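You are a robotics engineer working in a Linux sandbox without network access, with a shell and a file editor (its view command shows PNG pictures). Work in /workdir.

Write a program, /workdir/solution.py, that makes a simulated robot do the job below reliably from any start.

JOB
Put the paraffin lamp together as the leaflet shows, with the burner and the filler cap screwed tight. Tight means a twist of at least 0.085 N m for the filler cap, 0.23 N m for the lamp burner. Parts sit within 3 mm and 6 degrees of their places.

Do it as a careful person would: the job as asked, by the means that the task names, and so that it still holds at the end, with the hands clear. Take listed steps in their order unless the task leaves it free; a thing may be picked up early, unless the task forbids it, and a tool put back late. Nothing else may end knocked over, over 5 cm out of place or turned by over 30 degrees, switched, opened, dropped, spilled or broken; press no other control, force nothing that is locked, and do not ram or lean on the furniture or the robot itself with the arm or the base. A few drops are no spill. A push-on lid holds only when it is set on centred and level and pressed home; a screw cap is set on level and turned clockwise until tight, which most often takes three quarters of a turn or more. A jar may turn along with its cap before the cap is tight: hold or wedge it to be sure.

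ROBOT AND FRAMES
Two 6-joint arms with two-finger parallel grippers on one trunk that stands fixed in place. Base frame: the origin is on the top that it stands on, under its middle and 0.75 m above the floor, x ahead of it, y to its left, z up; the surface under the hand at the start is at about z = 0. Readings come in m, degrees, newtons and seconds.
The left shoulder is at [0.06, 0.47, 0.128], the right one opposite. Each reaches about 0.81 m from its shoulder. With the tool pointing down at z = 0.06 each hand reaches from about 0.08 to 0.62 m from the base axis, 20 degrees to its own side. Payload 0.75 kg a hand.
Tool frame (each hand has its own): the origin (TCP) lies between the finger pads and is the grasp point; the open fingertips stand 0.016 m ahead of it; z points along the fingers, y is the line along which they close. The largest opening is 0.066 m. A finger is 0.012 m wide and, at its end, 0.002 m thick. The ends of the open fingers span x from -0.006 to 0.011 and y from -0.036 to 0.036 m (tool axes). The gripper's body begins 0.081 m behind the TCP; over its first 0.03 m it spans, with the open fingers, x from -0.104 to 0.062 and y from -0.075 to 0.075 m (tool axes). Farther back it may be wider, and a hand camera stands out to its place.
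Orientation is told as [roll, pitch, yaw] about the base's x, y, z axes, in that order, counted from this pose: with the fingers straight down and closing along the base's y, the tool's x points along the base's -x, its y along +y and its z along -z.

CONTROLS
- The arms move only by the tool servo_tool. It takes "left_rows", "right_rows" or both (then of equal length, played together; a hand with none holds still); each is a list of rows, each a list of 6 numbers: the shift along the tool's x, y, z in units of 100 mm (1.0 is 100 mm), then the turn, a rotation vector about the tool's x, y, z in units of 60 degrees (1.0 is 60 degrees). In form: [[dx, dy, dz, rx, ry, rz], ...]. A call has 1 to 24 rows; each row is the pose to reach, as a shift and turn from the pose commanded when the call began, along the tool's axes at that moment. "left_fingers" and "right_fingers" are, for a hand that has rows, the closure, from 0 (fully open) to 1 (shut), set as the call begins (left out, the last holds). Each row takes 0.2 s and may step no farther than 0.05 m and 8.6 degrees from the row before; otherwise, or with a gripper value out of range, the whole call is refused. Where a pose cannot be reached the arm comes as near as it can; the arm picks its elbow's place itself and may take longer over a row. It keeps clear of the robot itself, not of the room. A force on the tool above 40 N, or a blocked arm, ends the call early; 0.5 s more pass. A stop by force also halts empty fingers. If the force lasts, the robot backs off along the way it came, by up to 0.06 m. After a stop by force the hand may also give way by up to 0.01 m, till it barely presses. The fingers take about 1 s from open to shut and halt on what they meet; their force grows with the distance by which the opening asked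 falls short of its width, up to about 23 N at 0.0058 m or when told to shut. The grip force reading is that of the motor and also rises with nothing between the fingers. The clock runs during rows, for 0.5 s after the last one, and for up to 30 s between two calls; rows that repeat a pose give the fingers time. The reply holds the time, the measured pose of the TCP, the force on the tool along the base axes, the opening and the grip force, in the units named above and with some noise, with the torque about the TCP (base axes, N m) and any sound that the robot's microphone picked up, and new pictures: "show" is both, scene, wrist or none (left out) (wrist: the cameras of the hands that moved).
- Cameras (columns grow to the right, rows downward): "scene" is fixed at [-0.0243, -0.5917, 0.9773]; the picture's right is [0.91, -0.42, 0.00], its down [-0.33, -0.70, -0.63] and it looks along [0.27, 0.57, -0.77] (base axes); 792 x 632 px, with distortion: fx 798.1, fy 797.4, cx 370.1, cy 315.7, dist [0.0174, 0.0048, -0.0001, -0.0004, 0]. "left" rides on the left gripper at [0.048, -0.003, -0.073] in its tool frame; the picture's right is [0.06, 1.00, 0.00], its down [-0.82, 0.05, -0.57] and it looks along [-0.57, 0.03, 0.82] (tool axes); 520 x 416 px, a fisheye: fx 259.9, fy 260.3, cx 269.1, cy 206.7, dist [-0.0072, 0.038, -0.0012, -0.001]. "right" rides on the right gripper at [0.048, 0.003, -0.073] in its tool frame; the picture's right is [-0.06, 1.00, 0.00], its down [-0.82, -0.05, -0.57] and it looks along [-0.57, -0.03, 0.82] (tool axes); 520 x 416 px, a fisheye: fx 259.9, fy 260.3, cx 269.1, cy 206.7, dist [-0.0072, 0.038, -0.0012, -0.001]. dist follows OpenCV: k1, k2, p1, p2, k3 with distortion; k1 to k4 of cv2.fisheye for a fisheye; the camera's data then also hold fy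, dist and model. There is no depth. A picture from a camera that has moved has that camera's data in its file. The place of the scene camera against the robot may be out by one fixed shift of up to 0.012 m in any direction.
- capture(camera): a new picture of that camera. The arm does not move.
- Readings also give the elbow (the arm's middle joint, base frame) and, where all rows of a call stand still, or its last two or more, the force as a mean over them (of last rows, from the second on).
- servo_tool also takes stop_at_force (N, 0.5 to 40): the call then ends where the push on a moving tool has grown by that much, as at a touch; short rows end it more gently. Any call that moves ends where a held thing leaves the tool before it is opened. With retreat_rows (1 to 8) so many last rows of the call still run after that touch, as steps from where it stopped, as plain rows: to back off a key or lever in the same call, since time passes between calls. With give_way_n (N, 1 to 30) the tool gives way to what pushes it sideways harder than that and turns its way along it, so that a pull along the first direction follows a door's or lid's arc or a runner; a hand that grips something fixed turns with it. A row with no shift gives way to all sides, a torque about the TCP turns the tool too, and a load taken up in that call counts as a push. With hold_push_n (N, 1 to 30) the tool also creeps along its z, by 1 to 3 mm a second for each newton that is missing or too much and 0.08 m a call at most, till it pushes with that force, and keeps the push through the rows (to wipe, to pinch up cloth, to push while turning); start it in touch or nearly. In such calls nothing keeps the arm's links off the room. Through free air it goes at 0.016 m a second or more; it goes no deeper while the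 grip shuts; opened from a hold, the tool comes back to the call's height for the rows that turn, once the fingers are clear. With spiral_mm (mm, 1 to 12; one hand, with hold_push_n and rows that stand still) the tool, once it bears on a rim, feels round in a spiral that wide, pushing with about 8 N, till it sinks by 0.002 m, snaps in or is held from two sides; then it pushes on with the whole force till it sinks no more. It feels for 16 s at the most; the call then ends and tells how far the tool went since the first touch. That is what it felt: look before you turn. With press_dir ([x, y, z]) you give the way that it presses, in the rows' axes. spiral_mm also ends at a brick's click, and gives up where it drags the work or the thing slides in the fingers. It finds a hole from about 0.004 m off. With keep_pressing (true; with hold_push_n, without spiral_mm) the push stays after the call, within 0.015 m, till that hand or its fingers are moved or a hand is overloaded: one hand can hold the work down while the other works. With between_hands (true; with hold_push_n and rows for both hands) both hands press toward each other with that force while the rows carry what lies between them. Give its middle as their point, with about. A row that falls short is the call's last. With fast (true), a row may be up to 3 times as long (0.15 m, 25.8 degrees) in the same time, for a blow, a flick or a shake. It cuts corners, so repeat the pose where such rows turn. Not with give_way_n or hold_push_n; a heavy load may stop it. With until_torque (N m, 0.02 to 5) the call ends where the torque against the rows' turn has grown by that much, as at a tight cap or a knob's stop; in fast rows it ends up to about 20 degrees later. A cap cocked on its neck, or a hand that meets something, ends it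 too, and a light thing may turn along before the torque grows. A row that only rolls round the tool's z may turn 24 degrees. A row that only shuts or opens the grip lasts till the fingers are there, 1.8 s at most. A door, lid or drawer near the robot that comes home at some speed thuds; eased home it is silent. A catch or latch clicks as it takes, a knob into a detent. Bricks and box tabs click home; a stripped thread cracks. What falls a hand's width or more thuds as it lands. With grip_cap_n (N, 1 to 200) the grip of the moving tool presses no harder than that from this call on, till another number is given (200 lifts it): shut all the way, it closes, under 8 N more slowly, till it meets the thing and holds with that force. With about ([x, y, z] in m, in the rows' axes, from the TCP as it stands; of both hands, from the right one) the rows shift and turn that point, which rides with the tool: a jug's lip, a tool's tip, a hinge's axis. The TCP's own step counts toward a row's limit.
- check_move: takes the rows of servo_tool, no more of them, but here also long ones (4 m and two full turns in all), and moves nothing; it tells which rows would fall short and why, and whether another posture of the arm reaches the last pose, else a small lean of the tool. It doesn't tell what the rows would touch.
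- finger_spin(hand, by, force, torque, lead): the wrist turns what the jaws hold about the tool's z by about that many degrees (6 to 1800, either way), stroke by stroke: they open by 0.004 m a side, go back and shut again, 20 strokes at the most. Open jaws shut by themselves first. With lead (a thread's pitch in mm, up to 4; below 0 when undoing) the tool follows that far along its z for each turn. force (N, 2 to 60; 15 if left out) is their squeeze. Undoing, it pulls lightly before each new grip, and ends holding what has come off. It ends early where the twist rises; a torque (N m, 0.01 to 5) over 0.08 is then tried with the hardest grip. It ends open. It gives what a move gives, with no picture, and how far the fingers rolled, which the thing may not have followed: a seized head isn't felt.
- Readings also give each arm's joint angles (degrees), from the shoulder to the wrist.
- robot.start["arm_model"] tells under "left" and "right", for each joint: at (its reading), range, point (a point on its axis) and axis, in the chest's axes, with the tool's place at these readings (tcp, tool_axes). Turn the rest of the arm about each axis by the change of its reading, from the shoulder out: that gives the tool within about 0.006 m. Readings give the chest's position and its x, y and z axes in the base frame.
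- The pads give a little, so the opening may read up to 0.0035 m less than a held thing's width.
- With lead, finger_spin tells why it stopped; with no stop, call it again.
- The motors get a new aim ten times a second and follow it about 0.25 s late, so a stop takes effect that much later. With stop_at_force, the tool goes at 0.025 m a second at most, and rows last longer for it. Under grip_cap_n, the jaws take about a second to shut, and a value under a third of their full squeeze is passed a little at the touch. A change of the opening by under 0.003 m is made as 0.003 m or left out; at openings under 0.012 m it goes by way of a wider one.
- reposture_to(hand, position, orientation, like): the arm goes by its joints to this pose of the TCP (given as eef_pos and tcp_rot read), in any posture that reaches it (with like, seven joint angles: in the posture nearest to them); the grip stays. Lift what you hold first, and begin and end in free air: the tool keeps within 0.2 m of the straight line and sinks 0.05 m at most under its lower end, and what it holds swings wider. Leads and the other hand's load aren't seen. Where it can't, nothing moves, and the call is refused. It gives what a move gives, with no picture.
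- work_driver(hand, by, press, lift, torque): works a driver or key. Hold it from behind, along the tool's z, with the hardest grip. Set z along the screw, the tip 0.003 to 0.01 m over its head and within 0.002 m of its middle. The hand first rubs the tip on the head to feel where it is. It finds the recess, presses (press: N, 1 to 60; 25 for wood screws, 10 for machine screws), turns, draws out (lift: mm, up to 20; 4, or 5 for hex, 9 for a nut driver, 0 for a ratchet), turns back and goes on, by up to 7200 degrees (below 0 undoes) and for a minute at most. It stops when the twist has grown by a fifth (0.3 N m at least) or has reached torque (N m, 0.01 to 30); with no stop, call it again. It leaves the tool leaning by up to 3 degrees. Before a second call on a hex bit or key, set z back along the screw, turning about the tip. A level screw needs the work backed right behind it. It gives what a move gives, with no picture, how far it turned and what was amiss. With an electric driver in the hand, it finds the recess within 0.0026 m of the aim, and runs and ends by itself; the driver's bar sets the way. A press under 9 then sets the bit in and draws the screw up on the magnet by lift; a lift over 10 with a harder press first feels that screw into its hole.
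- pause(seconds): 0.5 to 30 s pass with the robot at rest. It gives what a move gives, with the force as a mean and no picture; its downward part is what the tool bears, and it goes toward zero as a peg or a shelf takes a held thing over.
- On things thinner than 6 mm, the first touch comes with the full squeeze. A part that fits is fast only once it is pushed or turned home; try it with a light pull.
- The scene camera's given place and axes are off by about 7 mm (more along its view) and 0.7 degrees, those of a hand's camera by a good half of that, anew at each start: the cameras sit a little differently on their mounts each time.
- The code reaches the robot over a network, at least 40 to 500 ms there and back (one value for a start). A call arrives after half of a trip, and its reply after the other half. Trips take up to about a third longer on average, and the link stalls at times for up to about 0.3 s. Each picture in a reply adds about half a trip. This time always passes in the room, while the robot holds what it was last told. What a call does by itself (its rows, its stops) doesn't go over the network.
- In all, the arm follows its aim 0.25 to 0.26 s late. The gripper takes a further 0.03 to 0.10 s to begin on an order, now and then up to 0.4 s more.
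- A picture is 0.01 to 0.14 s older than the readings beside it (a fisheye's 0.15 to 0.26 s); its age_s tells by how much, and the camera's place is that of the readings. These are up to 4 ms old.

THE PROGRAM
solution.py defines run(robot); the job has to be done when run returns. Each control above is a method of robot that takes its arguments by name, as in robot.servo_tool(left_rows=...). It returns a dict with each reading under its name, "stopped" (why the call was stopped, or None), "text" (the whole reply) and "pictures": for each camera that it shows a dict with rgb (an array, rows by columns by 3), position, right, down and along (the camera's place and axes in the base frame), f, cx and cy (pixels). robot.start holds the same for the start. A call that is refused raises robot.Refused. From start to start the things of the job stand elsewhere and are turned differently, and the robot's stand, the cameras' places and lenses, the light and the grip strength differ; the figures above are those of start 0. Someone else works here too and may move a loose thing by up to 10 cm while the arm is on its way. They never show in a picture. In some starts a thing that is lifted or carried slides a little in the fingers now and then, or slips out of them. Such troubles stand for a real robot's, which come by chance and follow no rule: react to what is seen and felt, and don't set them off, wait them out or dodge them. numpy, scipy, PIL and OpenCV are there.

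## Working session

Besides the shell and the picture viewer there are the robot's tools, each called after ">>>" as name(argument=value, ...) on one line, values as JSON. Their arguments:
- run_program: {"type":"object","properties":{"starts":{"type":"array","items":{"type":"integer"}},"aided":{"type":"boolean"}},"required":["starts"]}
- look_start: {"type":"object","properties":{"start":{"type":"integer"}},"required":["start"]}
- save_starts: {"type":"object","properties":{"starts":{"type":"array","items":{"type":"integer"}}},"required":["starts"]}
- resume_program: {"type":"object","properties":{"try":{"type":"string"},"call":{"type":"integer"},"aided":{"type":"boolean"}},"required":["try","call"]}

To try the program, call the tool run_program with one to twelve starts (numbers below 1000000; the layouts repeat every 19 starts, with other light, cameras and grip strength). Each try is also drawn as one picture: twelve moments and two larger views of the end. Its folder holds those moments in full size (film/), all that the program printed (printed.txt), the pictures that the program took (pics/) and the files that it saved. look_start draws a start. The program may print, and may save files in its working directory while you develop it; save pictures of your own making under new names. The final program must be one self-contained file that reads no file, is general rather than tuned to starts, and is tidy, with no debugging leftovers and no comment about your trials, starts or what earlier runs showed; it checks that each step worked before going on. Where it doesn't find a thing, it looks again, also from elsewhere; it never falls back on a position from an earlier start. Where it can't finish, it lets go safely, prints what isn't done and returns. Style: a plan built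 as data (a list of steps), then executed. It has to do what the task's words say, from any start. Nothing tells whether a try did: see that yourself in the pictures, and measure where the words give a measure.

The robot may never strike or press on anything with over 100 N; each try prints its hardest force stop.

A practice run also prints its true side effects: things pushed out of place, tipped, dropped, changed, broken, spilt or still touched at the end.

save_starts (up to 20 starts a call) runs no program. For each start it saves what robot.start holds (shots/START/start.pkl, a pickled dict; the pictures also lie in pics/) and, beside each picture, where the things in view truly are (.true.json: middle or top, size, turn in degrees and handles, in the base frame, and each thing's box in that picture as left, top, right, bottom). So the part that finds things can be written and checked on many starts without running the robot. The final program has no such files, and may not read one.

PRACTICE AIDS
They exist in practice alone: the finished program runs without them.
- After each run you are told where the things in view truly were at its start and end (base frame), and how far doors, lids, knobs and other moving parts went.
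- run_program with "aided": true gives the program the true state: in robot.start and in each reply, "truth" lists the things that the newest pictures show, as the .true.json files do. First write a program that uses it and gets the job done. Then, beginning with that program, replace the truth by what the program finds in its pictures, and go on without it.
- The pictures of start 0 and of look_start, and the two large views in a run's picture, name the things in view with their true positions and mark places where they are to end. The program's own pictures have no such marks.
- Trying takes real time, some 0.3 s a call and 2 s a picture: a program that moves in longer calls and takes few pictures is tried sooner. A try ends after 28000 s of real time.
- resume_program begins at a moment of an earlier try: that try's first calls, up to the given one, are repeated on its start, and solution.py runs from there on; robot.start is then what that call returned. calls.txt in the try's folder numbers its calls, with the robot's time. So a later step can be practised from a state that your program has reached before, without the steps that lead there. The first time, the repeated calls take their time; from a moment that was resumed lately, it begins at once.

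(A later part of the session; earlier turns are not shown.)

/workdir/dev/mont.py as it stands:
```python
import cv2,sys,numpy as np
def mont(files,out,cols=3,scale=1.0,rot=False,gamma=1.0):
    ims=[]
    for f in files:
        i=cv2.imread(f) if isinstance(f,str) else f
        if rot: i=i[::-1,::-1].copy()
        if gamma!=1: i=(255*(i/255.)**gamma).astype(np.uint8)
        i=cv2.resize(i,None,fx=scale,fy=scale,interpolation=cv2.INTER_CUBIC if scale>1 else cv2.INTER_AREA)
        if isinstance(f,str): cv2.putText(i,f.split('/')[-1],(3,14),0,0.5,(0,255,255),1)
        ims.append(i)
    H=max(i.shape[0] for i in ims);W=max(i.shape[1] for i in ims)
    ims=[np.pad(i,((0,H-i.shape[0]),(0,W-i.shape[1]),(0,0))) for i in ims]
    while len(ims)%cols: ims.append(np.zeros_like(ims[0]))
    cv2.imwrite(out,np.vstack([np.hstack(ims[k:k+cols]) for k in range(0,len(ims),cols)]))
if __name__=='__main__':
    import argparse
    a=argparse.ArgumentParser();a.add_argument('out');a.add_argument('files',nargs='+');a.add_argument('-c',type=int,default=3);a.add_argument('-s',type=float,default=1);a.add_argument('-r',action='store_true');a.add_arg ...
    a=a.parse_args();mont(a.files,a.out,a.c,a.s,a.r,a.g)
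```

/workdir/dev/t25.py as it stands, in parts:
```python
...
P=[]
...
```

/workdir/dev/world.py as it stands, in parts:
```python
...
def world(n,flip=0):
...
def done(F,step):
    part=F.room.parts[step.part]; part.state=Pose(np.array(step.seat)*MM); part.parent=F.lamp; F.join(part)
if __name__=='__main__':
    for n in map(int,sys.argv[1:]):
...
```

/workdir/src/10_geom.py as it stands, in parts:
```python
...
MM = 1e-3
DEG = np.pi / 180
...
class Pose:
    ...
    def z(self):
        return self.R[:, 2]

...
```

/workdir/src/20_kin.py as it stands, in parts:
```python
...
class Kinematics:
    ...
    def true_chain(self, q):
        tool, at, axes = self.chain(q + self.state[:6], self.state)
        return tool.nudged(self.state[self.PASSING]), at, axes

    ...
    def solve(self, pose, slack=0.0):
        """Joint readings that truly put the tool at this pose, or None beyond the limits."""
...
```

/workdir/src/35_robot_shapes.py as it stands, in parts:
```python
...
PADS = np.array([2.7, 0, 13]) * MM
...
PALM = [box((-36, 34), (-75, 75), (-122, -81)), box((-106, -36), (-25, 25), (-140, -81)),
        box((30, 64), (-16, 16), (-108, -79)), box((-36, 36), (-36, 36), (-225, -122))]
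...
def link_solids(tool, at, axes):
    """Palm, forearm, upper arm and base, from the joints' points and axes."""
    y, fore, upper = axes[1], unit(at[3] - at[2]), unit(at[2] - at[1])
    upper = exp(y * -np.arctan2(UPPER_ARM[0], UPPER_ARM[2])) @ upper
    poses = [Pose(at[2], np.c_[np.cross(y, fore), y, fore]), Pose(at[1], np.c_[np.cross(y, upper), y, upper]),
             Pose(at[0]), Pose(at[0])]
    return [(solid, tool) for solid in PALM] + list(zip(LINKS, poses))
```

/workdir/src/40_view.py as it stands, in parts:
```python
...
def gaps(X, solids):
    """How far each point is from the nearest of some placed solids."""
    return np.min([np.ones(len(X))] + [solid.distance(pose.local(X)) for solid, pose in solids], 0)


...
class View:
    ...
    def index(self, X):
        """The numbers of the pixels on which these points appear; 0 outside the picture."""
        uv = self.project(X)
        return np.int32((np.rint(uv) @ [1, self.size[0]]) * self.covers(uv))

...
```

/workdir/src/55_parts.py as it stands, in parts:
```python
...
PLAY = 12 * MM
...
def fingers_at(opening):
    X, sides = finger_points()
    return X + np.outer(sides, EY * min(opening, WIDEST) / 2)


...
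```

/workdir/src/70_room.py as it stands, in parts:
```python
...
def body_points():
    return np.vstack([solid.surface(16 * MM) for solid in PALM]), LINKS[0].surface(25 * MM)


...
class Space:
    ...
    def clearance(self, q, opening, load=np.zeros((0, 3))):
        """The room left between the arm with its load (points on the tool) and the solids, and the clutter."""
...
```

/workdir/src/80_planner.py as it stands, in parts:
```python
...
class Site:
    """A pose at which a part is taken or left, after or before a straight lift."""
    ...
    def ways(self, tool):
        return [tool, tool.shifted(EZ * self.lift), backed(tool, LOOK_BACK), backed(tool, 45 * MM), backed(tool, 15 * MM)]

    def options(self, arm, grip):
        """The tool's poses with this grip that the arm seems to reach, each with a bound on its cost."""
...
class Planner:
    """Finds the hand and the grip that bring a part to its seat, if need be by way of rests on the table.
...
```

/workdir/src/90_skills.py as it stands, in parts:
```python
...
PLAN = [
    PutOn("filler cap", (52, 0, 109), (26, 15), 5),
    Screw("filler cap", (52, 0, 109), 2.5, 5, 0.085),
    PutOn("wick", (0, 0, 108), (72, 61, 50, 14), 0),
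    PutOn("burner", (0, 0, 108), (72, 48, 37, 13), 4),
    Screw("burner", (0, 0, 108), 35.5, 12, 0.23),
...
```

```bash
cd /workdir && cat src/50_find.py; cat dev/dbg.py; cat dev/nl.py
```

```text
# ---------------------------------------------------------------- finding things

def grid(corner, cell, shape):
    return np.stack(np.meshgrid(*map(np.arange, shape), indexing="ij"), -1) * cell + corner


def find_board(views):
    """The board's rough pose: where its rectangle best covers the green of the pictures."""
    X = grid((-0.1, -0.7, BOARD_TOP), 0.01, (100, 150, 1))[:, :, 0]
    green, count = 0, 1e-3
    for view in views:
        rgb, seen = sample(view.rgb, view.project(X)), view.sees(X.reshape(-1, 3), []).reshape(X.shape[:2])
        green, count = green + seen * np.clip(np.log(rgb[..., 1] / rgb[..., 0]) / 0.15 - 0.3, -1, 1), count + seen
    around, best = grid((-0.45, -0.45, BOARD_TOP / 2), 0.01, (91, 91, 1)).reshape(-1, 3), []
    for turn in np.arange(-90, 90, 3) * DEG:
        away = BOARD[0].distance(around @ rz(turn)).reshape(91, 91)
        match = cv2.filter2D(green / count, -1, np.where(away < 0, 1.0, -1.0 * (away < 0.04)), borderType=0)
        best.append((match.max(), Pose(X.reshape(-1, 3)[match.argmax()] * [1, 1, 0], rz(turn))))
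    return max(best, key=lambda found: found[0])[1]


def ground(board, X):
    """The height of what lies under these points: board or table."""
    return BOARD_TOP * (BOARD[0].distance(board.pose.local(X * [1, 1, 0] + EZ * BOARD_TOP / 2)) < 0)


def set_down(body, R, over, board):
    """The body's pose with these axes, resting with its middle over a point."""
    pose = Pose(over - R @ body.middle, R)
    X = pose(body.points)
    return pose.shifted(EZ * (ground(board, X) - X[:, 2]).max())


def resting(body, board, shift):
    """How a loose body may differ from its pose: freely along the ground, and in tilt at the board's edge."""
    pose = body.pose
    level = np.ptp(ground(board, pose(body.points))) == 0 and pose(body.points)[:, 2].min() < BOARD_TOP + 3 * MM
    tilt = np.clip(angle(pose.z, EZ * np.sign(pose.z[2] + 1e-9)) / DEG, 0.5, 2.5) if level else 2 * shift
    return spread([shift, shift, 0.5 if level else shift / 2], [tilt, tilt, 2.5 * shift], pose.R @ body.middle)


def ramp(value, low, high):
    return np.float32(np.clip((value - low) / (high - low), 0, 1))


def tint_maps(view, board):
    """How well each pixel matches each tint, judged against the colours of the board and the table."""
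    X = grid((-0.23, -0.45, BOARD_TOP / 2), 0.02, (24, 46, 1)).reshape(-1, 3)
    away, X = BOARD[0].distance(X), board.pose(X)
    seen, tones = view.sees(X, []), np.diff(np.log(view.rgb))
    zones = seen & (away < 0), seen & (away > 0.02)
    if min(zone.sum() for zone in zones) < 25:
        return None
    green, wood = (np.median(sample(tones, view.project(X[zone])[None])[0], 0) for zone in zones)
    span = max(green[0] - wood[0], 0.1)
    pale = (green[0] - tones[..., 0]) / span
    blue = tones[..., 1] - green[1] + np.clip(green[1] - wood[1], 0.1 * span, 0.7 * span) * pale
    over = view.mask(placed([board]))
    odd = np.maximum(ndi.binary_erosion(over, iterations=4) * pale, ~ndi.binary_dilation(over, iterations=4) * (1 - pale))
    grey, warm = (blue + 0.2 * odd) * ramp(blue, -0.07, -0.03) * ramp(blue, 0.25, 0.21), ramp(pale, 0.6, 0.9)
    return {"plain": ramp(np.abs(blue), 0.1, 0.04) * ramp(odd, 0.45, 0.2), "blue": ramp(blue, 0.18, 0.22),
            "white": ramp(grey, 0.05, 0.09), "dark": ramp(grey, 0.05, 0.09), "glass": ramp(grey, 0.03, 0.07),
            "brass": np.maximum(ramp(blue, -0.07, -0.11), 0.6 * warm * ramp(odd, 0.5, 0.8) * ramp(blue, 0.04, 0))}


def votes(maps, tint):
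    """For each pixel, from 1 where it shows the tint to -1 where it shows table or board."""
    return (maps[tint] - (1 - maps[tint]) * (0.2 + 0.8 * maps["plain"])).ravel()


def colours(view, maps, body, others):
    """The votes of the pixels on which the body should show."""
    X, tints = body.probes
    X = body.pose(X)
    seen, at = view.sees(X, placed({body, *others})), view.index(X)
    return np.concatenate([votes(maps, tint)[at[seen & (tints == tint)]] for tint in set(tints)])


class Clutter:
    """Whatever else lies on the table, as low columns up to the first height that a picture sees through."""

    CORNER, CELL, SHAPE = np.array([-0.06, -0.7, 0.005]), 0.01, (90, 140, 9)

    def __init__(self, heights):
        solid = np.arange(30) < heights[..., None]
        solid[0, 0, 0] = True
        self.table = (ndi.distance_transform_edt(~solid) - ndi.distance_transform_edt(solid)) * self.CELL

    def distance(self, X):
        return ndi.map_coordinates(self.table, ((X - self.CORNER) / self.CELL).T, order=1, mode="nearest")


class Evidence:
    """What some pictures tell about the space over the table."""

    CORNER, CELL, SHAPE = np.array([-0.06, -0.52, 0.0025]), 5 * MM, (164, 228, 30)
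    SURE = 3.5

    def __init__(self, views, board, known):
        self.board, self.known = board, []
        self.tints = {view: maps for view in views for maps in [tint_maps(view, board)] if maps}
        self.cells = {view: view.index(grid(self.CORNER, self.CELL, self.SHAPE)) for view in self.tints}
        self.open = {view: np.ones(view.size[::-1], bool) for view in self.tints}
        self.places = grid(self.CORNER, self.CELL, self.SHAPE[:2] + (1,)).reshape(-1, 3)
        self.on_board = ground(board, self.places).reshape(self.SHAPE[:2]) > 0
        for view in self.tints:
            self.cover(view, view.screens)
        for body in known:
            self.explain(body)

    def cover(self, view, solids):
        self.open[view] &= ~ndi.binary_dilation(view.mask(solids), iterations=3)
        self.open[view][0, 0] = False

    def explain(self, body):
        self.known.append(body)
        for view in self.tints:
            self.cover(view, placed([body]))

    def volume(self, tint):
        total, count = 0, 1.0
        for view, at in self.cells.items():
            free = self.open[view].ravel()
            total, count = total + (votes(self.tints[view], tint) * free)[at], count + free[at]
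        return np.pad((total / count).transpose(2, 0, 1), ((0, 1), (50, 50), (50, 50)))

    def clutter(self):
        X, through, blocked = grid(Clutter.CORNER, Clutter.CELL, Clutter.SHAPE), 0, 0
        for view, maps in self.tints.items():
            at, plain = view.index(X), ndi.binary_opening(maps["plain"] > 0.8, iterations=3)
            through = through + (plain & self.open[view]).ravel()[at]
            blocked = blocked + (~plain & self.open[view]).ravel()[at]
        return Clutter(ndi.grey_opening(np.cumprod(through == 0, 2).sum(2) * (blocked[..., 0] > 1), 5))

    def fills(self, body, R, volumes):
        """For each place on the ground, how well the body with these axes fills its tints and no more."""
        X, tints = body.probes
        X = (X - body.middle) @ R.T
        floor = ((body.points - body.middle) @ R[2]).min()
        outer = X[ConvexHull(X[:, :2]).vertices]
        probes = [(tint, x, 1 / len(X)) for tint, x in zip(tints, X)]
        probes += [(body.solids[0].tint, x + 12 * MM * unit(x * [1, 1, 0]), -1 / len(outer)) for x in outer]
        maps = np.zeros((2,) + self.SHAPE[:2], np.float32)
        for level in (0, 1):
            for tint, x, weight in probes:
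                i, j, k = np.rint((x + EZ * (level * BOARD_TOP - floor - self.CORNER[2])) / self.CELL).astype(int)
                maps[level] += weight * volumes[tint][np.clip(k, 0, self.SHAPE[2]),
                                                      50 + i:50 + i + self.SHAPE[0], 50 + j:50 + j + self.SHAPE[1]]
        return np.where(self.on_board, maps[1], maps[0])

    def rims(self, body, R):
        """For each place on the ground, how well a circle shows where the standing body's top rim would be."""
        X = body.points @ R.T
        radius = norm(X[X[:, 2] > X[:, 2].max() - MM, :2]).max() / (self.CELL / 2)
        ring = grid((-36, -36), 1, (73, 73)) @ [1, 1j]
        ring = np.exp(-(np.abs(ring) - radius + 0.3) ** 2 + 2j * np.angle(ring)) / (11 * radius)
        plane, maps = grid(self.CORNER * [1, 1, 0], self.CELL / 2, (2 * self.SHAPE[0], 2 * self.SHAPE[1], 1))[:, :, 0], []
        for height in np.ptp(X[:, 2]) + np.array([0, BOARD_TOP]):
            total, count = 0, 1.0
            for view in self.tints:
                uv, seen = view.project(plane + EZ * height), self.open[view].ravel()[view.index(plane + EZ * height)]
                gx, gy = np.gradient(sample(np.log(view.rgb) @ View.TONES.T, uv), axis=(0, 1))
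                edge = np.square(gx + 1j * gy).sum(-1) * seen
                edge = edge / (np.abs(edge) + 0.015 ** 2)
                circle = cv2.filter2D(edge.real, -1, ring.real) + cv2.filter2D(edge.imag, -1, ring.imag)
                total, count = total + ndi.maximum_filter(circle, 2)[::2, ::2], count + seen[::2, ::2]
            maps.append(total / np.maximum(count, 4))
        return np.where(self.on_board, maps[1], maps[0])

    def peaks(self, scores):
        at = np.flatnonzero((scores == ndi.maximum_filter(scores, 7)) & (scores > max(0.1, scores.max() / 2)))
        return at[np.argsort(-scores.flat[at])][:5]

    def by_colour(self, body):
        """Poses at which the colours suggest the body, in one of the ways that it can rest."""
        volumes = {tint: self.volume(tint) for tint in {solid.tint for solid in body.solids}}
        for tilt in body.tilts:
            step = 360 if tilt % 180 == 0 and body.round else 15
            turns = [rz(heading * DEG) @ ry(tilt * DEG) for heading in range(0, 360, step)]
            maps = np.array([self.fills(body, R, volumes) for R in turns])
            for at in self.peaks(maps.max(0)):
                R, place = turns[maps.reshape(len(turns), -1)[:, at].argmax()], self.places[at]
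                pose = set_down(body, R, place, self.board)
                yield pose
                X = pose(body.points)
                off = ground(self.board, X) == 0
                if tilt % 180:
                    yield set_down(body, rz(np.pi) @ R, place, self.board)
                elif 0.3 < off.mean() < 1:
                    outward = unit((X[off].mean(0) - X[~off].mean(0)) * [1, 1, 0])
                    yield set_down(body, exp(np.cross(EZ, outward) * 18 * DEG) @ R, place, self.board)

    def by_rim(self, body):
        for R in (ry(tilt * DEG) for tilt in body.tilts if tilt % 180 == 0 and body.round):
            for at in self.peaks(self.rims(body, R)):
                yield set_down(body, R, self.places[at], self.board)

    def test(self, body, pose, shift):
        """Fit the body from this pose; returns how sure its edges and colours make it, and where it ends."""
        trial, belief = body.at(pose), Belief()
        belief.reset(trial, resting(trial, self.board, shift))
        support = belief.fit(list(self.tints), trial, self.known, 0)
        if not support or np.mean(gaps(trial.pose(body.probes[0]), placed(self.known)) < 0) > 0.1:
            return 0, pose
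        match = np.concatenate([[0]] + [colours(view, maps, trial, self.known) for view, maps in self.tints.items()])
        return (support - 0.18) * np.sqrt(belief.length) * np.clip(match.mean() + 0.5, 0, 1), trial.state

    def find(self, body):
        """How sure the body's likeliest pose is, and that pose."""
        def ranked(trials):
            return sorted(trials, key=lambda trial: -trial[0])

        shift = np.clip(body.solids[0].size / MM / 13, 4, 15)
        trials = [self.test(body, body.pose, 3) if body.state else (0, None)]
        if trials[0][0] > 1.5 * self.SURE:
            return trials[0]
        guesses = list(self.by_colour(body))
        trials = ranked(trials + [self.test(body, pose, shift) for pose in guesses])
        if trials[0][0] < 1.5 * self.SURE:
            trials = ranked(trials + [self.test(body, pose, 2 * shift) for pose in guesses]
                            + [self.test(body, pose, 4) for pose in self.by_rim(body)])
        again = [pose for _, pose in trials[:3] if pose]
        if again and abs(again[0].z[2]) > 0.8 and 180 in body.tilts:
            again.append(again[0] * Pose(2 * body.middle, DOWN))
        return ranked(trials + [self.test(body, pose, 3) for pose in again])[0]

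    def turn(self, body):
        """Turn the body about its axis till its solids off the axis lie on their edges."""
        sides = Body("sides", [s for s in body.solids if norm(s.middle[:2]) > 0.01])
        axial = Body("rest", [s for s in body.solids if s not in sides.solids], body.pose)

        def merit(pose):
            sides.state = pose
            outlines = [Outline(view, sides, self.known + [axial]) for view in self.tints]
            return sum(o.merit(o.uv[None], 0)[0] - 0.15 * len(o.X) for o in outlines if len(o.locate(Belief())))

        if sides.solids:
            turns = np.arange(0, 360, 4) * DEG
            body.state = max((body.pose * Pose(R=rz(turn)) for turn in turns), key=merit)
            body.state = self.test(body, body.state, 1)[1]

    def assign(self, wanted):
        """Place the wanted bodies, the surest first; those that aren't found are left without a pose."""
        found = {body: self.find(body) for body in wanted}
        while found and max(sure for sure, _ in found.values()) > self.SURE:
            body = max(found, key=lambda candidate: found[candidate][0])
            body.state, body.parent = found.pop(body)[1], None
            self.turn(body)
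            self.explain(body)
            for other, (sure, pose) in found.items():
                if sure > self.SURE and self.test(other, pose, 1)[0] < 0.7 * sure:
                    found[other] = self.find(other)
        if 0 < len(found) < len(wanted):
            return self.assign(list(found))
        for body in found:
            body.state = body.parent = None


# ================================================================ DEBUG (not part of the final program)
import time, pickle, os, resource
np.set_printoptions(precision=1, suppress=True, linewidth=200)
DBG = dict(n=0, t0=time.time(), truth={}, room=None, calls=0, tag='')
TRUE = {'font': 'lamp font', 'filler cap': 'filler cap', 'wick': 'round wick', 'burner': 'lamp burner', 'flame spreader': 'flame spreader', 'shade ring': 'shade ring', 'chimney': 'lamp chimney', 'shade': 'opal lamp shade', 'board': 'lamp board', 'leaflet': 'paraffin lamp leaflet'}
def say(*a): print('[%d c%d %.0fs]' % (time.time() - DBG['t0'], DBG['calls'], DBG['room'].arms[0].reply['clock'] if DBG['room'] else 0), *a, flush=True)
def _draw(im, uv, col):
    for a in uv:
        if np.isfinite(a).all() and abs(a).max() < 3000: cv2.circle(im, (int(((a[0] + .5) * 1.5 - .5) * 16), int(((a[1] + .5) * 1.5 - .5) * 16)), 9, col, -1, cv2.LINE_AA, 4)
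def _over(v, bodies, others):
    im = cv2.resize(np.uint8(255 * (np.clip(v.rgb[..., ::-1] - 12, 0, 255) / 255) ** .75), None, fx=1.5, fy=1.5, interpolation=cv2.INTER_CUBIC)
    for b in bodies:
        o = Outline(v, b, others, 3)
        if len(o.X):
            o.locate(Belief()); e, w = o.nearest(1.); _draw(im, o.uv[w > .3], (0, 255, 0)); _draw(im, o.uv[w <= .3], (0, 0, 255))
    return im[::-1, ::-1].copy() if v.fisheye else cv2.resize(im, (780, 624))
def _save(views, bodies, tag):
    os.makedirs('ov', exist_ok=True); DBG['n'] += 1
    cv2.imwrite('ov/%03d_%s.jpg' % (DBG['n'], tag.replace(' ', '_')), np.hstack([_over(v, bodies, DBG['room'].things()) for v in views]))
    return DBG['n']
def _terr(b):
    t, r = DBG['truth'].get(TRUE.get(b.name)), DBG['room']
    if not t or not b.state or 'lamp board' not in DBG['truth']: return ''
    c = b.pose(b.middle if b.name != 'font' else [0, 0, .0825])
    return 'terr %s tilt %.0f/%s' % ((c - t['centre'] - (r.board.pose.p - DBG['truth']['lamp board']['centre']) * [1, 1, 0]) * 1e3, angle(b.pose.z, EZ) / DEG, '%s yaw %s' % (t.get('tilt'), t.get('yaw', t.get('turn'))))
def _wrap(cls, name, after=None, before=None):
    f = getattr(cls, name)
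    def g(self, *a, **k):
        if before: before(self, *a, **k)
        r = f(self, *a, **k)
        if after: after(self, r, *a, **k)
        return r
    setattr(cls, name, g)
class _Spy:
    """Logs all replies; with REPLAY=(folder, n) the first n replies come from that log."""
    def __init__(s, r):
        s._r = r; s.start = r.start; s.Refused = r.Refused; s.old = []
        if REPLAY:
            with open(REPLAY[0] + '/replies.pkl', 'rb') as f:
                s.start = pickle.load(f)
                try:
                    while len(s.old) < REPLAY[1]: s.old.append(f.tell()); pickle.load(f)
                except EOFError: pass
            s.f = open(REPLAY[0] + '/replies.pkl', 'rb')
        s.log = open('replies.pkl', 'wb'); pickle.dump(s.start, s.log)
        DBG['truth'].update({t['name']: t for t in s.start.get('truth') or []})
    def __getattr__(s, n):
        def f(**k):
            if DBG['calls'] < len(s.old):
                s.f.seek(s.old[DBG['calls']]); n0, k0, r = pickle.load(s.f)
                if n0 != n or k0.keys() != k.keys(): say('DIVERGED', n0, n); raise SystemExit
            else:
                try: r = getattr(s._r, n)(**k)
                except s.Refused as e: r = str(e)
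            DBG['calls'] += 1; pickle.dump((n, k, r), s.log); s.log.flush()
            if isinstance(r, str): raise s.Refused(r)
            DBG['truth'].update({t['name']: t for t in r.get('truth') or []})
            if r.get('stopped'): say('STOPPED', n, r['stopped'])
            x = [l for l in r['text'].split('\n') if l and not l.startswith(('left_', 'right_', 'chest', 'clock', 'stopped', 'stops so far')) and 'joints allow' not in l and n != 'capture']
            if x: say('TEXT', n, x)
            return r
        return f
REPLAY = None
Fitter.PATIENCE = 3
_wrap(Room, '__init__', lambda s, r, *a: DBG.update(room=s))
def _fit(s, r, views, body, least=.3):
    DBG['sup'] = r
    if body.name == 'board': DBG.setdefault('bs', []).append(-1 if r is None else r)
_wrap(Room, 'fit', _fit)
def _located(s, r):
    say('LOCATED board', s.board.pose.p * 1e3, np.array(DBG.pop('bs', [])) * 10, 'mem', resource.getrusage(0).ru_maxrss // 1000)
    for b in [s.leaflet, s.lamp, *s.parts.values()]: print('    ', b.name, b.state and b.pose(b.middle) * 1e3, _terr(b))
_wrap(Room, 'locate', _located)
def _assigned(s, r, wanted):
    if len(wanted) > 1 or wanted and wanted[0].name not in ('leaflet', 'font'):
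        V = list(s.tints); os.makedirs('ov', exist_ok=True); DBG['n'] += 1
        P = [cv2.resize(_over(v, s.known + [s.board], s.known), (520, 416)) for v in V]; P += [0 * P[0]] * (-len(P) % 4)
        cv2.imwrite('ov/%03d_survey.jpg' % DBG['n'], np.vstack([np.hstack(P[i:i + 4]) for i in range(0, len(P), 4)]))
_wrap(Evidence, 'assign', _assigned)
_see = Fitter.see
def see(s, views, body, shift, turn):
    p = body.pose
    try: _see(s, views, body, shift, turn)
    finally:
        n = _save(views, [b for b in {body, s.lamp} if b.state], body.name) if body is not s.lamp or (DBG['sup'] or 0) < .3 else 0
        d = p.to(body.pose)
        say('  see', body.name, '#%d' % n, 'sup %.2f' % (DBG['sup'] or -1), 'moved', d[:3] * 1e3, '%.1f' % (angle(p.z, body.pose.z) / DEG), _terr(body))
Fitter.see = see
_wrap(Fitter, 'misfit', lambda s, r, st, p, h: say('  misfit at', h, np.array(r), s.seat(st, h).local(p.pose.p)[:2] * 1e3))
_wrap(Planner, 'first_carry', lambda s, c, a, b: say('CARRY', s.part.name, c.arm.side, 'grip z %.0f beta %.0f' % (c.grip.tool(PADS)[2] * 1e3, np.arctan2(c.grip.tool.z[0], -c.grip.tool.z[2]) / DEG), 'direct %.1f' % s.carry(a, b)[0], 'to seat' if c.site is b else 'to rest %s %s' % (c.site.pose.p * 1e3, c.site.pose.z), 'q', c.arm.solve(c.taking) / DEG, c.arm.solve(c.leaving) / DEG), lambda s, a, b: say('plan', s.part.name))
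_wrap(Arm, 'relax', lambda s, r: DBG.get('tw') and say('  TW', *DBG.pop('tw')))
_wrap(Arm, 'shut', lambda s, r, f: say('  shut', s.side, s.opening * 1e3, s.reply[s.side + '_gripper_force']))
_wrap(Arm, 'settle', lambda s, r, g, *a: say('  settled', s.pose.to(g)[:3] * 1e3, '%.1f' % (norm(s.pose.to(g)[3:]) / DEG)))
_wrap(Arm, 'roll', lambda s, r, t: t > 0 and DBG.setdefault('tw', []).append('%.0f:%.2f' % (t / DEG, r)))
_wrap(Space, 'route', lambda s, r, *a: len(r) > 1 and say('  route', s.arm.side, len(r)))
_wrap(Fitter, 'watch', lambda s, r, a, p, t: say('WATCH', r[1] and ((r[1].camera.pose.p - t) * 1e3, r[1].q / DEG), 'own', (a.camera.pose.p - t) * 1e3))
_wrap(Fitter, 'stroke', lambda s, r, *a: say('STROKE', r[0].side, 5 * len(r[1]) - 5))
_wrap(Fitter, 'join', lambda s, r, p: say('JOINED', p.name, *[(t['centre'], t['tilt'], t['yaw']) for t in (DBG['truth'].get(TRUE[p.name]), DBG['truth'].get('lamp font')) if t]))
_wrap(Fitter, 'let_go', None, lambda s: say('LET GO'))
_run = run
def run(robot):
    import sys
    out = sys.stdout; sys.stdout = open('log.txt', 'w')
    try: _run(_Spy(robot))
    finally:
        sys.stdout.flush(); sys.stdout = out
        print(''.join(l[:150] for l in open('log.txt') if not l.startswith(('[', ' '))))
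    say('END mem', resource.getrusage(0).ru_maxrss // 1000, 'cpu %.0f' % time.process_time())
import glob,json,pickle,time,sys
for f in sorted(glob.glob('/workdir/src/*.py')): exec(compile(open(f).read(),f,'exec'))
from mont import mont
def draw(im,uv,col=(255,0,0),sc=1,r=1):
    for a in np.reshape(uv,(-1,2)):
        if np.isfinite(a).all() and abs(a).max()<3000: cv2.circle(im,(int(((a[0]+.5)*sc-.5)*16),int(((a[1]+.5)*sc-.5)*16)),int(r*16),col,-1,cv2.LINE_AA,4)
np.set_printoptions(precision=2,suppress=True,linewidth=200)
def start(s): return pickle.load(open(f'/workdir/shots/{s}/start.pkl','rb'))
def survey_log(s): return pickle.load(open(glob.glob(f'/workdir/runs/01[78]_start{s}')[0]+'/log.pkl','rb'))
def overlay(v,bodies,sc=1,screens=False,g=.75):
    im=cv2.resize(np.uint8(255*(np.clip(v.rgb[...,::-1]-12,0,255)/255)**g),None,fx=sc,fy=sc,interpolation=cv2.INTER_CUBIC)
    for b in bodies:
        o=Outline(v,b,bodies,3)
        if len(o.X):
            o.locate(Belief());e,w=o.nearest(1.)
            draw(im,o.uv[w>.3],(0,255,0),sc,.55);draw(im,o.uv[w<=.3],(0,0,255),sc,.55)
    if screens:
        for s,p in v.screens:
            X,_=s.edges(p.local(v.camera.pose.p),.004)
            if len(X): draw(im,v.project(p(X)),(255,255,0),sc,.6)
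    return im[::-1,::-1].copy() if v.fisheye else im
```

```bash
cd /workdir && cat > dev/t60.py <<'E'
from world import *
import collections
def why(n,name,flip=0,state=None):
    F=world(n,flip); room=F.room
    step=[s for s in PLAN if isinstance(s,PutOn) and s.part==name][0]
    for s in PLAN[:PLAN.index(step)]:
        if isinstance(s,PutOn): done(F,s)
    part=room.parts[name]; P=Planner(room,part); st=Site(P,part.pose)
    print(n,name,part.pose(part.middle),part.pose.z, 'font',room.lamp.pose.p, {k:(p.pose(p.middle)[:2]*1e3).round() for k,p in room.parts.items()})
    seat=Site(P,F.seat(step,step.rest),(step.stops[0]-step.rest)*MM)
    for site,nm in ((st,'start'),(seat,'seat')):
      for arm in room.arms:
        for g in part.grips:
            opts=site.options(arm,g)
            if not opts: continue
            sp=P.spaces[arm]; best=(-1,)
            for cost,tool in opts:
                op=g.width+PLAY; rs=[]
                for pose in site.ways(tool):
                    q=arm.solve(pose)
                    if q is None: rs=None;break
                    chain=arm.true_chain(q); near=fingers_at(op); palm,fore=body_points(); lower,*own=link_solids(*chain)[len(PALM):]
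                    X=np.vstack([chain[0](near),chain[0](palm)])
                    rs.append((sp.clearance(q,op)[0],*[gaps(X,[o]).min() for o in own]))
                if rs is None: continue
                rs=np.array(rs); m=rs[:,0].min()
                if m>best[0]: best=(m,rs[:,0]*1e3,rs[:,1:].min(0)*1e3,cost)
            beta=np.arctan2(g.tool.z[0],-g.tool.z[2])/DEG
            if len(best)>1: print(' ',nm,arm.side,'h%.0f b%.0f'%(g.tool(PADS)[2]*1e3,beta),len(opts),best[1].round(),best[2].round(),'%.1f'%best[3])
if __name__=='__main__': why(int(sys.argv[1]),sys.argv[2],int(sys.argv[3]) if len(sys.argv)>3 else 0)
E
export OMP_NUM_THREADS=1; python3 dev/t60.py 3 wick; python3 dev/t60.py 13 "filler cap"
```

```text
3 wick [0.14 0.32 0.02] [-1.  0.  0.] font [0.29 0.04 0.01] {'wick': array([136., 317.]), 'burner': array([490., -81.]), 'flame spreader': array([ 371., -125.]), 'shade ring': array([ 395., -260.]), 'chimney': array([211., 176.]), 'shade': array([363., 318.])}
  start left h40 b-180 22 [-56. -16. -56. -56. -56.] [51.  3. 43.] 2.4
  start left h40 b-169 17 [-68. -28. -59. -63. -66.] [57. 17. 54.] 2.1
  start left h40 b-158 14 [-56. -16. -32. -44. -52.] [63. 19. 56.] 1.5
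  start left h40 b-146 12 [-31.  -9. -10. -12. -23.] [50.  6. 39.] 0.9
  start left h40 b-135 12 [-13.   5.  -9.  -9.  -9.] [49.  8. 39.] 0.6
  start left h40 b-124 12 [-5. 12.  4.  2.  3.] [55. 17. 40.] 0.4
  start left h40 b-112 12 [-1. 12.  5.  1.  4.] [47. 21. 38.] 0.3
  start left h40 b-101 12 [-0. 13.  9.  6.  4.] [37. 21. 39.] 0.1
  start left h40 b-90 9 [ 1. 18.  8.  6.  8.] [58. 26. 66.] 0.3
  start left h40 b-79 7 [ 0. 18. 22.  8.  7.] [52. 26. 66.] 0.4
  start left h40 b-68 8 [-0. 17. 33. 25. 11.] [46. 26. 60.] 0.5
  start left h40 b-56 8 [-1. 16. 33. 22.  9.] [39. 25. 53.] 0.6
  start left h40 b-45 7 [-1.  9. 33. 18.  8.] [31. 22. 45.] 0.9
  start left h40 b-34 8 [-8.  3. 27. 14. -1.] [25. 19. 36.] 1.1
  start left h40 b-23 12 [-18. -15.   9.  -3. -12.] [ 5.  5. 17.] 1.4
  start left h40 b-11 15 [-38. -20. -21. -29. -35.] [ 2. -4. 12.] 2.0
  start left h40 b0 23 [-56. -27. -56. -56. -56.] [ -5. -11.   6.] 3.1
  start left h40 b11 17 [-68. -31. -59. -63. -66.] [ 18. -10.  -1.] 1.9
  start left h40 b23 15 [-56. -40. -32. -44. -52.] [ -2. -11. -18.] 1.7
  start left h40 b34 10 [-31. -26.  -9. -18. -23.] [-6.  1. 13.] 0.9
  start left h40 b45 9 [-10.  -7.  15.   1. -11.] [11. 16. 26.] 0.7
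  start left h40 b56 8 [-1. 16. 33. 22.  9.] [38. 25. 51.] 0.6
  start left h40 b68 8 [-0. 18. 33. 24. 10.] [45. 26. 59.] 0.5
  start left h40 b79 7 [ 0. 19. 33. 26. 11.] [50. 26. 65.] 0.4
  start left h40 b90 8 [ 1. 18. 22. 24. 12.] [57. 26. 66.] 0.3
  start left h40 b101 11 [-0. 12. 12. 10.  4.] [34. 22. 40.] 0.2
  start left h40 b112 11 [-1. 11.  2. -0.  3.] [44. 21. 40.] 0.3
  start left h40 b124 11 [-3. 11. -0.  0.  2.] [54. 19. 41.] 0.5
  start left h40 b135 11 [-6. 10.  4.  3.  1.] [55. 16. 40.] 0.7
  start left h40 b146 11 [-9. 10. -7.  3. -6.] [56. 14. 49.] 1.0
  start left h40 b158 13 [-16.   5. -10. -10. -11.] [52.  4. 39.] 2.1
  start left h40 b169 15 [-38. -10. -21. -29. -35.] [54.  5. 45.] 1.8
  start left h27 b-180 22 [-56. -16. -56. -56. -56.] [59.  7. 47.] 2.6
  start left h27 b-169 16 [-68. -28. -59. -63. -66.] [65. 11. 51.] 1.9
  start left h27 b-158 13 [-56. -16. -32. -44. -52.] [70. 19. 59.] 1.6
  start left h27 b-146 12 [-31.  -9. -10. -12. -23.] [59.  8. 44.] 0.9
  start left h27 b-135 12 [-13.   4.  -9.  -9.  -9.] [57.  8. 39.] 0.6
  start left h27 b-124 12 [-5. 11.  5.  2.  3.] [63. 17. 40.] 0.4
  start left h27 b-112 12 [-1. 11.  6.  0.  4.] [54. 21. 39.] 0.2
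  start left h27 b-101 12 [-0. 12.  7.  4.  4.] [43. 21. 39.] 0.1
  start left h27 b-90 9 [ 1. 10.  9.  6.  7.] [62. 26. 66.] 0.3
  start left h27 b-79 7 [ 0. 18. 20.  5.  5.] [53. 26. 66.] 0.4
  start left h27 b-68 8 [-0. 17. 33. 17. 11.] [46. 26. 60.] 0.5
  start left h27 b-56 8 [-1. 16. 33. 22.  9.] [38. 25. 53.] 0.7
  start left h27 b-45 7 [-1.  9. 33. 18.  8.] [29. 22. 45.] 0.9
  start left h27 b-34 9 [-8.  0. 27. 14. -1.] [21. 19. 36.] 1.1
  start left h27 b-23 12 [-18. -19.   9.  -3. -14.] [ 3.  5. 17.] 1.4
  start left h27 b-11 15 [-38. -17. -21. -29. -35.] [ 1. -4. 12.] 2.1
  start left h27 b0 22 [-56. -27. -56. -56. -56.] [ -4. -11.   6.] 3.0
  start left h27 b11 17 [-68. -30. -59. -63. -66.] [  2. -11.   3.] 2.0
  start left h27 b23 15 [-56. -40. -32. -44. -52.] [  1. -11. -22.] 1.6
  start left h27 b34 10 [-31. -30.  -9. -16. -23.] [-8.  1. 13.] 0.9
  start left h27 b45 9 [-10. -10.  14.  -3.  -5.] [10. 16. 26.] 0.7
  start left h27 b56 8 [-1. 17. 33. 22.  9.] [37. 25. 51.] 0.6
  start left h27 b68 8 [-0.  5. 28. 13.  2.] [19. 21. 34.] 0.3
  start left h27 b79 7 [ 0. 19. 33. 26. 11.] [52. 26. 65.] 0.4
  start left h27 b90 8 [ 1. 17. 16. 16. 12.] [60. 26. 66.] 0.3
  start left h27 b101 11 [-0. 12.  9.  4.  4.] [40. 22. 41.] 0.2
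  start left h27 b112 11 [-1. 11.  3.  2.  3.] [51. 21. 41.] 0.3
  start left h27 b124 11 [-3. 11.  3.  3.  2.] [61. 19. 41.] 0.5
  start left h27 b135 11 [-6. 10. 11.  6.  1.] [64. 16. 50.] 0.7
  start left h27 b146 11 [ -9.  10. -10.  -8.  -6.] [66. 14. 52.] 1.0
  start left h27 b158 12 [-14.   1. -10.  -9. -11.] [59.  8. 46.] 2.1
  start left h27 b169 14 [-38. -10. -21. -29. -35.] [63.  9. 49.] 1.8
  seat left h40 b-90 11 [10. 19. 31. 26. 14.] [171. 174. 214.] 2.3
  seat left h40 b-79 12 [10. 33. 26. 33. 13.] [124. 197. 237.] 2.2
  seat left h40 b-68 12 [10. 33. 33. 32. 12.] [128. 198. 237.] 1.6
  seat left h40 b-56 12 [10. 33. 33. 30. 12.] [129. 200. 238.] 1.1
  seat left h40 b-45 12 [10. 33. 33. 28. 11.] [129. 204. 237.] 0.8
  seat left h40 b-34 12 [10. 33. 33. 27. 10.] [130. 213. 237.] 0.5
  seat left h40 b-23 12 [10. 33. 33. 27. 10.] [131. 223. 239.] 0.4
  seat left h40 b-11 12 [11. 33. 33. 27. 10.] [133. 231. 259.] 0.3
  seat left h40 b0 23 [11. 33. 33. 28. 11.] [137. 264. 304.] 0.5
  seat left h40 b11 13 [11. 33. 33. 27. 10.] [184. 242. 264.] 0.1
  seat left h40 b23 13 [10. 33. 33. 27. 10.] [212. 224. 228.] 0.2
  seat left h40 b34 13 [10. 33. 33. 27. 10.] [221. 207. 197.] 0.4
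  seat left h40 b45 13 [10. 33. 33. 28. 11.] [208. 190. 163.] 0.7
  seat left h40 b56 12 [10. 33. 33. 30. 12.] [185. 169. 133.] 1.0
  seat left h40 b68 12 [10. 33. 33. 30. 12.] [160. 148. 129.] 1.5
  seat left h40 b79 12 [10. 33. 30. 33. 13.] [121. 197. 237.] 2.2
  seat left h40 b90 11 [10. 33. 33. 30. 14.] [160. 173. 213.] 2.3
  seat left h27 b-90 12 [ 1. 15. 18. 14.  5.] [172. 174. 214.] 2.3
  seat left h27 b-79 12 [10. 33. 20. 27. 13.] [128. 197. 237.] 2.1
  seat left h27 b-68 12 [10. 33. 33. 32. 12.] [135. 197. 237.] 1.5
  seat left h27 b-56 12 [10. 33. 33. 28. 12.] [138. 198. 238.] 1.1
  seat left h27 b-45 12 [10. 33. 33. 23. 11.] [141. 197. 237.] 0.7
  seat left h27 b-34 12 [10. 33. 33. 19. 10.] [144. 211. 237.] 0.4
  seat left h27 b-23 12 [10. 33. 33. 17. 10.] [148. 219. 239.] 0.3
  seat left h27 b-11 14 [11. 33. 33. 16. 10.] [111. 237. 271.] 0.9
  seat left h27 b0 23 [11. 33. 33. 16. 11.] [153. 264. 304.] 0.1
  seat left h27 b11 15 [11. 33. 33. 16. 10.] [192. 241. 264.] 0.1
  seat left h27 b23 13 [10. 33. 33. 17. 10.] [215. 222. 228.] 0.2
  seat left h27 b34 13 [10. 33. 33. 19. 10.] [219. 203. 195.] 0.4
  seat left h27 b45 13 [10. 33. 33. 23. 11.] [205. 184. 157.] 0.7
  seat left h27 b56 12 [10. 33. 33. 28. 12.] [181. 165. 129.] 1.1
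  seat left h27 b68 12 [10. 33. 33. 27. 12.] [196. 196. 236.] 1.4
  seat left h27 b79 12 [10. 33. 23. 30. 13.] [119. 197. 237.] 2.2
  seat left h27 b90 11 [ 5. 33. 21. 17.  8.] [166. 194. 234.] 2.4
  seat right h40 b-90 10 [10. 19. 21. 20. 14.] [160.  98. 129.] 2.4
  seat right h40 b-79 11 [10. 33. 33. 29. 13.] [177. 145. 129.] 1.9
  seat right h40 b-68 8 [10. 33. 33. 32. 12.] [190. 139. 129.] 1.4
  seat right h40 b-56 8 [10. 33. 33. 30. 12.] [208. 167. 157.] 1.0
  seat right h40 b-45 10 [10. 33. 33. 28. 11.] [222. 195. 196.] 0.7
  seat right h40 b-34 9 [10. 33. 33. 27. 10.] [205. 221. 220.] 0.5
  seat right h40 b-23 7 [10. 33. 33. 27. 10.] [160. 244. 252.] 0.3
  seat right h40 b23 8 [10. 33. 33. 27. 10.] [143. 307. 343.] 0.7
  seat right h40 b34 9 [10. 33. 33. 27. 10.] [136. 330. 370.] 0.8
  seat right h40 b45 10 [10. 33. 33. 28. 11.] [164. 330. 370.] 0.7
  seat right h40 b56 9 [10. 33. 29. 30. 12.] [175. 330. 370.] 1.0
  seat right h40 b68 8 [10. 33. 33. 32. 12.] [219. 230. 256.] 1.4
  seat right h40 b79 11 [10. 33. 33. 32. 13.] [204. 210. 250.] 1.9
  seat right h40 b90 10 [10. 33. 33. 26. 14.] [191. 210. 250.] 2.4
  seat right h27 b-90 10 [ 1. 15. 13. 12.  5.] [158.  89. 129.] 2.4
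  seat right h27 b-79 11 [10. 33. 33. 19. 13.] [175. 139. 129.] 1.9
  seat right h27 b-68 9 [10. 33. 33. 27. 12.] [188. 139. 129.] 1.4
  seat right h27 b-56 8 [10. 33. 33. 28. 12.] [206. 162. 151.] 1.0
  seat right h27 b-45 10 [10. 33. 33. 23. 11.] [221. 188. 195.] 0.7
  seat right h27 b-34 9 [10. 33. 33. 19. 10.] [210. 217. 220.] 0.5
  seat right h27 b-23 7 [10. 33. 33. 17. 10.] [171. 240. 252.] 0.3
  seat right h27 b-11 1 [11. 33. 33. 16. 10.] [105. 286. 318.] 1.1
  seat right h27 b23 8 [10. 33. 33. 17. 10.] [153. 305. 343.] 0.3
  seat right h27 b34 10 [10. 33. 33. 19. 10.] [151. 330. 370.] 0.5
  seat right h27 b45 10 [10. 33. 33. 23. 11.] [167. 330. 370.] 0.7
  seat right h27 b56 8 [10. 33. 25. 28. 12.] [182. 330. 370.] 1.0
  seat right h27 b68 9 [10. 33. 33. 28. 12.] [217. 219. 256.] 1.5
  seat right h27 b79 11 [10. 33. 33. 19. 13.] [177. 143. 129.] 2.0
  seat right h27 b90 10 [ 5. 28. 30. 13. 11.] [159.  91. 129.] 2.5
13 filler cap [0.19 0.37 0.02] [0. 0. 1.] font [0.29 0.04 0.01] {'filler cap': array([192., 370.]), 'wick': array([120., -43.]), 'burner': array([170., 177.]), 'flame spreader': array([ 183., -184.]), 'shade ring': array([465., -98.]), 'chimney': array([430.,  42.]), 'shade': array([330., 376.])}
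  start left h6 b-90 15 [-99. -59. -99. -99. -99.] [49. -2. 38.] 2.2
  start left h6 b-79 21 [-79. -39. -61. -70. -76.] [ -4. -11.   3.] 1.7
  start left h6 b-68 20 [-55. -15. -26. -38. -49.] [85.  6. 46.] 1.3
  start left h6 b-56 19 [-29.  -9.   6.  -9. -20.] [42. 10. 50.] 0.9
  start left h6 b-45 19 [-10.  -9.   2.  -9.  -9.] [54. 14. 54.] 0.6
  start left h6 b-34 21 [-9. -9. 25. -8. -9.] [75. 15. 55.] 0.3
  start left h6 b-23 23 [-9.  2. 33.  7. -9.] [28. 13. 41.] 0.2
  start left h5 b-11 23 [-8.  6. 31. 15.  1.] [36. 19. 26.] 0.1
  start left h6 b0 23 [-8. -8. 21. -8. -8.] [21. 16. 14.] 0.0
  start left h6 b11 22 [-10.   5.  28.   5.  -7.] [16. 11. 18.] 0.2
  start left h5 b23 21 [-4.  2. 33. 11.  2.] [14. 18. 18.] 0.3
  start left h6 b34 18 [-9.  2. 33. -2. -9.] [30. 18. 25.] 0.7
  start left h6 b45 15 [-10.  -9.   4.  -9.  -9.] [53. 20. 55.] 1.6
  start left h6 b56 14 [ -9.  -8.  -6.  -9. -10.] [59. 19. 59.] 1.7
  start left h6 b68 7 [-12.  -9.  -1.  -9.  -9.] [43. 10. 50.] 2.1
  start left h8 b-90 15 [-97. -57. -97. -97. -97.] [ 25. -10.  27.] 2.1
  start left h8 b-79 20 [-76. -73. -59. -73. -73.] [-13. -11. -52.] 2.3
  start left h8 b-68 20 [-52. -14. -18. -35. -47.] [89. 16. 56.] 1.4
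  start left h8 b-56 19 [-26.  -9.   7.  -8. -18.] [41. 10. 50.] 0.9
  start left h8 b-45 19 [-10. -10.   4.  -9.  -9.] [53. 14. 54.] 0.6
  start left h8 b-34 21 [-9. -9. 27. -5. -9.] [74. 15. 55.] 0.3
  start left h8 b-23 23 [-9.  5. 33.  8. -8.] [56. 20. 45.] 0.2
  start left h8 b-11 23 [-6.  6. 33. 15.  1.] [35. 19. 26.] 0.1
  start left h8 b0 23 [-8. -8. 21. -8. -8.] [21. 16. 14.] 0.0
  start left h8 b11 22 [-10.   5.  28.   5.  -7.] [17. 11. 18.] 0.2
  start left h8 b23 21 [-4.  5. 33. 11.  2.] [14. 18. 18.] 0.3
  start left h8 b34 18 [-9. 10. 32.  3. -4.] [28. 13. 28.] 0.5
  start left h8 b45 15 [-8. -9.  6. -9. -9.] [45. 18. 52.] 1.2
  start left h8 b56 14 [-9. -8. -1. -9. -9.] [48. 14. 54.] 1.5
  start left h8 b68 8 [-10.  -8.  -6.  -9. -11.] [57. 14. 54.] 2.1
  seat left h6 b-90 10 [-17.   0.  -9.  -4. -13.] [193. 246. 286.] 2.3
  seat left h6 b-79 11 [-6.  0. 23.  7. -2.] [183. 181. 221.] 1.9
  seat left h6 b-68 12 [ 3.  8.  6. 14.  8.] [216. 247. 287.] 1.4
  seat left h6 b-56 10 [ 6. 15. 17. 31. 14.] [207. 302. 342.] 1.0
  seat left h6 b-45 11 [ 7. 13. 17. 10. 12.] [213. 167. 168.] 0.7
  seat left h6 b-34 10 [ 7. 14. 26. 11. 12.] [223. 193. 192.] 0.5
  seat left h6 b-23 10 [ 8. 19. 33. 19. 15.] [213. 216. 224.] 0.3
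  seat left h5 b-11 9 [ 8. 20. 33. 28. 16.] [165. 240. 263.] 0.2
  seat left h6 b11 10 [ 8. 20. 33. 29. 16.] [158. 281. 316.] 0.1
  seat left h5 b23 11 [ 8. 19. 33. 20. 15.] [211. 253. 266.] 0.2
  seat left h6 b34 11 [ 7. 17. 26. 12. 13.] [223. 226. 222.] 0.4
  seat left h6 b45 11 [ 7. 13. 17. 10. 13.] [214. 201. 178.] 0.7
  seat left h6 b56 10 [ 6. 14. 21. 31. 14.] [206. 302. 342.] 1.0
  seat left h6 b68 12 [ 3.  8.  4. 23.  9.] [216. 248. 288.] 1.4
  seat left h6 b79 11 [-2.  9. -0. -1.  6.] [203. 246. 286.] 1.9
  seat left h6 b90 10 [-16.  -6.   7.  -3. -15.] [173. 182. 222.] 2.4
  seat left h8 b-90 10 [-14.   3.  -9.  -2. -12.] [193. 246. 286.] 2.3
  seat left h8 b-79 11 [-4.  0. 23.  9. -0.] [183. 181. 221.] 1.9
  seat left h8 b-68 12 [ 4.  8.  7. 16. 10.] [216. 247. 287.] 1.4
  seat left h8 b-56 10 [ 9. 15. 18. 33. 15.] [207. 302. 342.] 1.0
  seat left h8 b-45 11 [ 9. 13. 19. 10. 12.] [213. 167. 168.] 0.7
  seat left h8 b-34 10 [10. 14. 28. 12. 12.] [223. 193. 192.] 0.5
  seat left h8 b-23 10 [10. 21. 33. 20. 15.] [212. 216. 224.] 0.3
  seat left h8 b-11 9 [11. 22. 33. 29. 18.] [163. 241. 263.] 0.2
  seat left h8 b11 9 [11. 22. 33. 30. 18.] [155. 281. 316.] 0.1
  seat left h8 b23 11 [10. 22. 33. 21. 17.] [210. 256. 266.] 0.2
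  seat left h8 b34 11 [10. 19. 28. 13. 13.] [223. 228. 225.] 0.4
  seat left h8 b45 11 [ 9. 14. 19. 10. 13.] [215. 203. 180.] 0.7
  seat left h8 b56 10 [ 9. 14. 22. 33. 15.] [206. 302. 342.] 1.0
  seat left h8 b68 12 [ 4.  8.  5. 23. 10.] [216. 248. 288.] 1.4
  seat left h8 b79 11 [ 1.  9. -0. -1.  7.] [203. 246. 286.] 1.9
  seat left h8 b90 10 [-13.  -6.   9.  -1. -13.] [173. 182. 222.] 2.4
  seat right h6 b-90 11 [ 2. 18.  3.  3.  3.] [133.  89. 129.] 2.4
  seat right h6 b-79 11 [ 5. 19. 32. 30. 10.] [148. 100. 129.] 1.9
  seat right h6 b-68 12 [ 6. 18. 33. 33. 12.] [161. 100. 129.] 1.4
  seat right h6 b-56 11 [ 6. 18. 33. 33. 15.] [183. 128. 129.] 1.1
  seat right h6 b-45 12 [ 7. 19. 33. 33. 15.] [206. 155. 144.] 0.7
  seat right h6 b-34 11 [ 7. 19. 33. 33. 15.] [221. 178. 168.] 0.5
  seat right h6 b-23 11 [ 8. 19. 33. 33. 15.] [217. 199. 200.] 0.3
  seat right h5 b-11 11 [ 8. 20. 33. 33. 16.] [185. 221. 239.] 0.2
  seat right h6 b0 23 [ 9. 21. 33. 33. 16.] [100. 244. 284.] 0.6
  seat right h6 b11 12 [ 8. 18. 33. 31. 16.] [189. 257. 287.] 0.1
  seat right h5 b23 12 [ 8. 17. 33. 33. 15.] [215. 244. 271.] 0.2
  seat right h6 b34 12 [ 7. 15. 33. 33. 15.] [227. 247. 281.] 0.4
  seat right h6 b45 12 [ 7. 11. 33. 30. 15.] [215. 278. 318.] 0.7
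  seat right h6 b56 11 [ 6. 14. 22. 31. 14.] [210. 278. 318.] 1.0
  seat right h6 b68 12 [ 6. 18. 24. 23. 12.] [207. 224. 264.] 1.4
  seat right h6 b79 11 [ 6. 19. 33. 21.  9.] [121. 131. 135.] 2.0
  seat right h6 b90 11 [ 4. 19. 33. 30.  7.] [133.  89. 129.] 2.5
  seat right h8 b-90 11 [ 4. 20.  5.  5.  5.] [133.  89. 129.] 2.4
  seat right h8 b-79 11 [ 7. 21. 33. 32. 12.] [149. 100. 129.] 1.9
  seat right h8 b-68 12 [ 9. 20. 33. 33. 15.] [162. 100. 129.] 1.4
  seat right h8 b-56 11 [ 9. 20. 33. 33. 15.] [184. 130. 129.] 1.1
  seat right h8 b-45 12 [ 9. 21. 33. 33. 16.] [207. 157. 144.] 0.7
  seat right h8 b-34 11 [10. 21. 33. 33. 16.] [221. 178. 168.] 0.5
  seat right h8 b-23 11 [10. 22. 33. 33. 17.] [217. 199. 200.] 0.3
  seat right h8 b-11 11 [11. 22. 33. 33. 18.] [184. 221. 239.] 0.2
  seat right h8 b0 15 [11. 23. 33. 33. 18.] [101. 244. 284.] 0.8
  seat right h8 b11 12 [11. 19. 33. 32. 18.] [188. 257. 287.] 0.1
  seat right h8 b23 12 [10. 17. 33. 33. 17.] [214. 244. 271.] 0.2
  seat right h8 b34 12 [10. 16. 33. 33. 16.] [226. 247. 281.] 0.4
  seat right h8 b45 12 [ 9. 12. 33. 30. 16.] [215. 278. 318.] 0.7
  seat right h8 b56 11 [ 9. 14. 22. 33. 15.] [209. 278. 318.] 1.0
  seat right h8 b68 12 [ 9. 20. 24. 23. 14.] [207. 224. 264.] 1.4
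  seat right h8 b79 11 [ 9. 21. 33. 23. 12.] [122. 134. 135.] 2.0
  seat right h8 b90 11 [ 6. 21. 33. 31. 10.] [133.  89. 129.] 2.5
```

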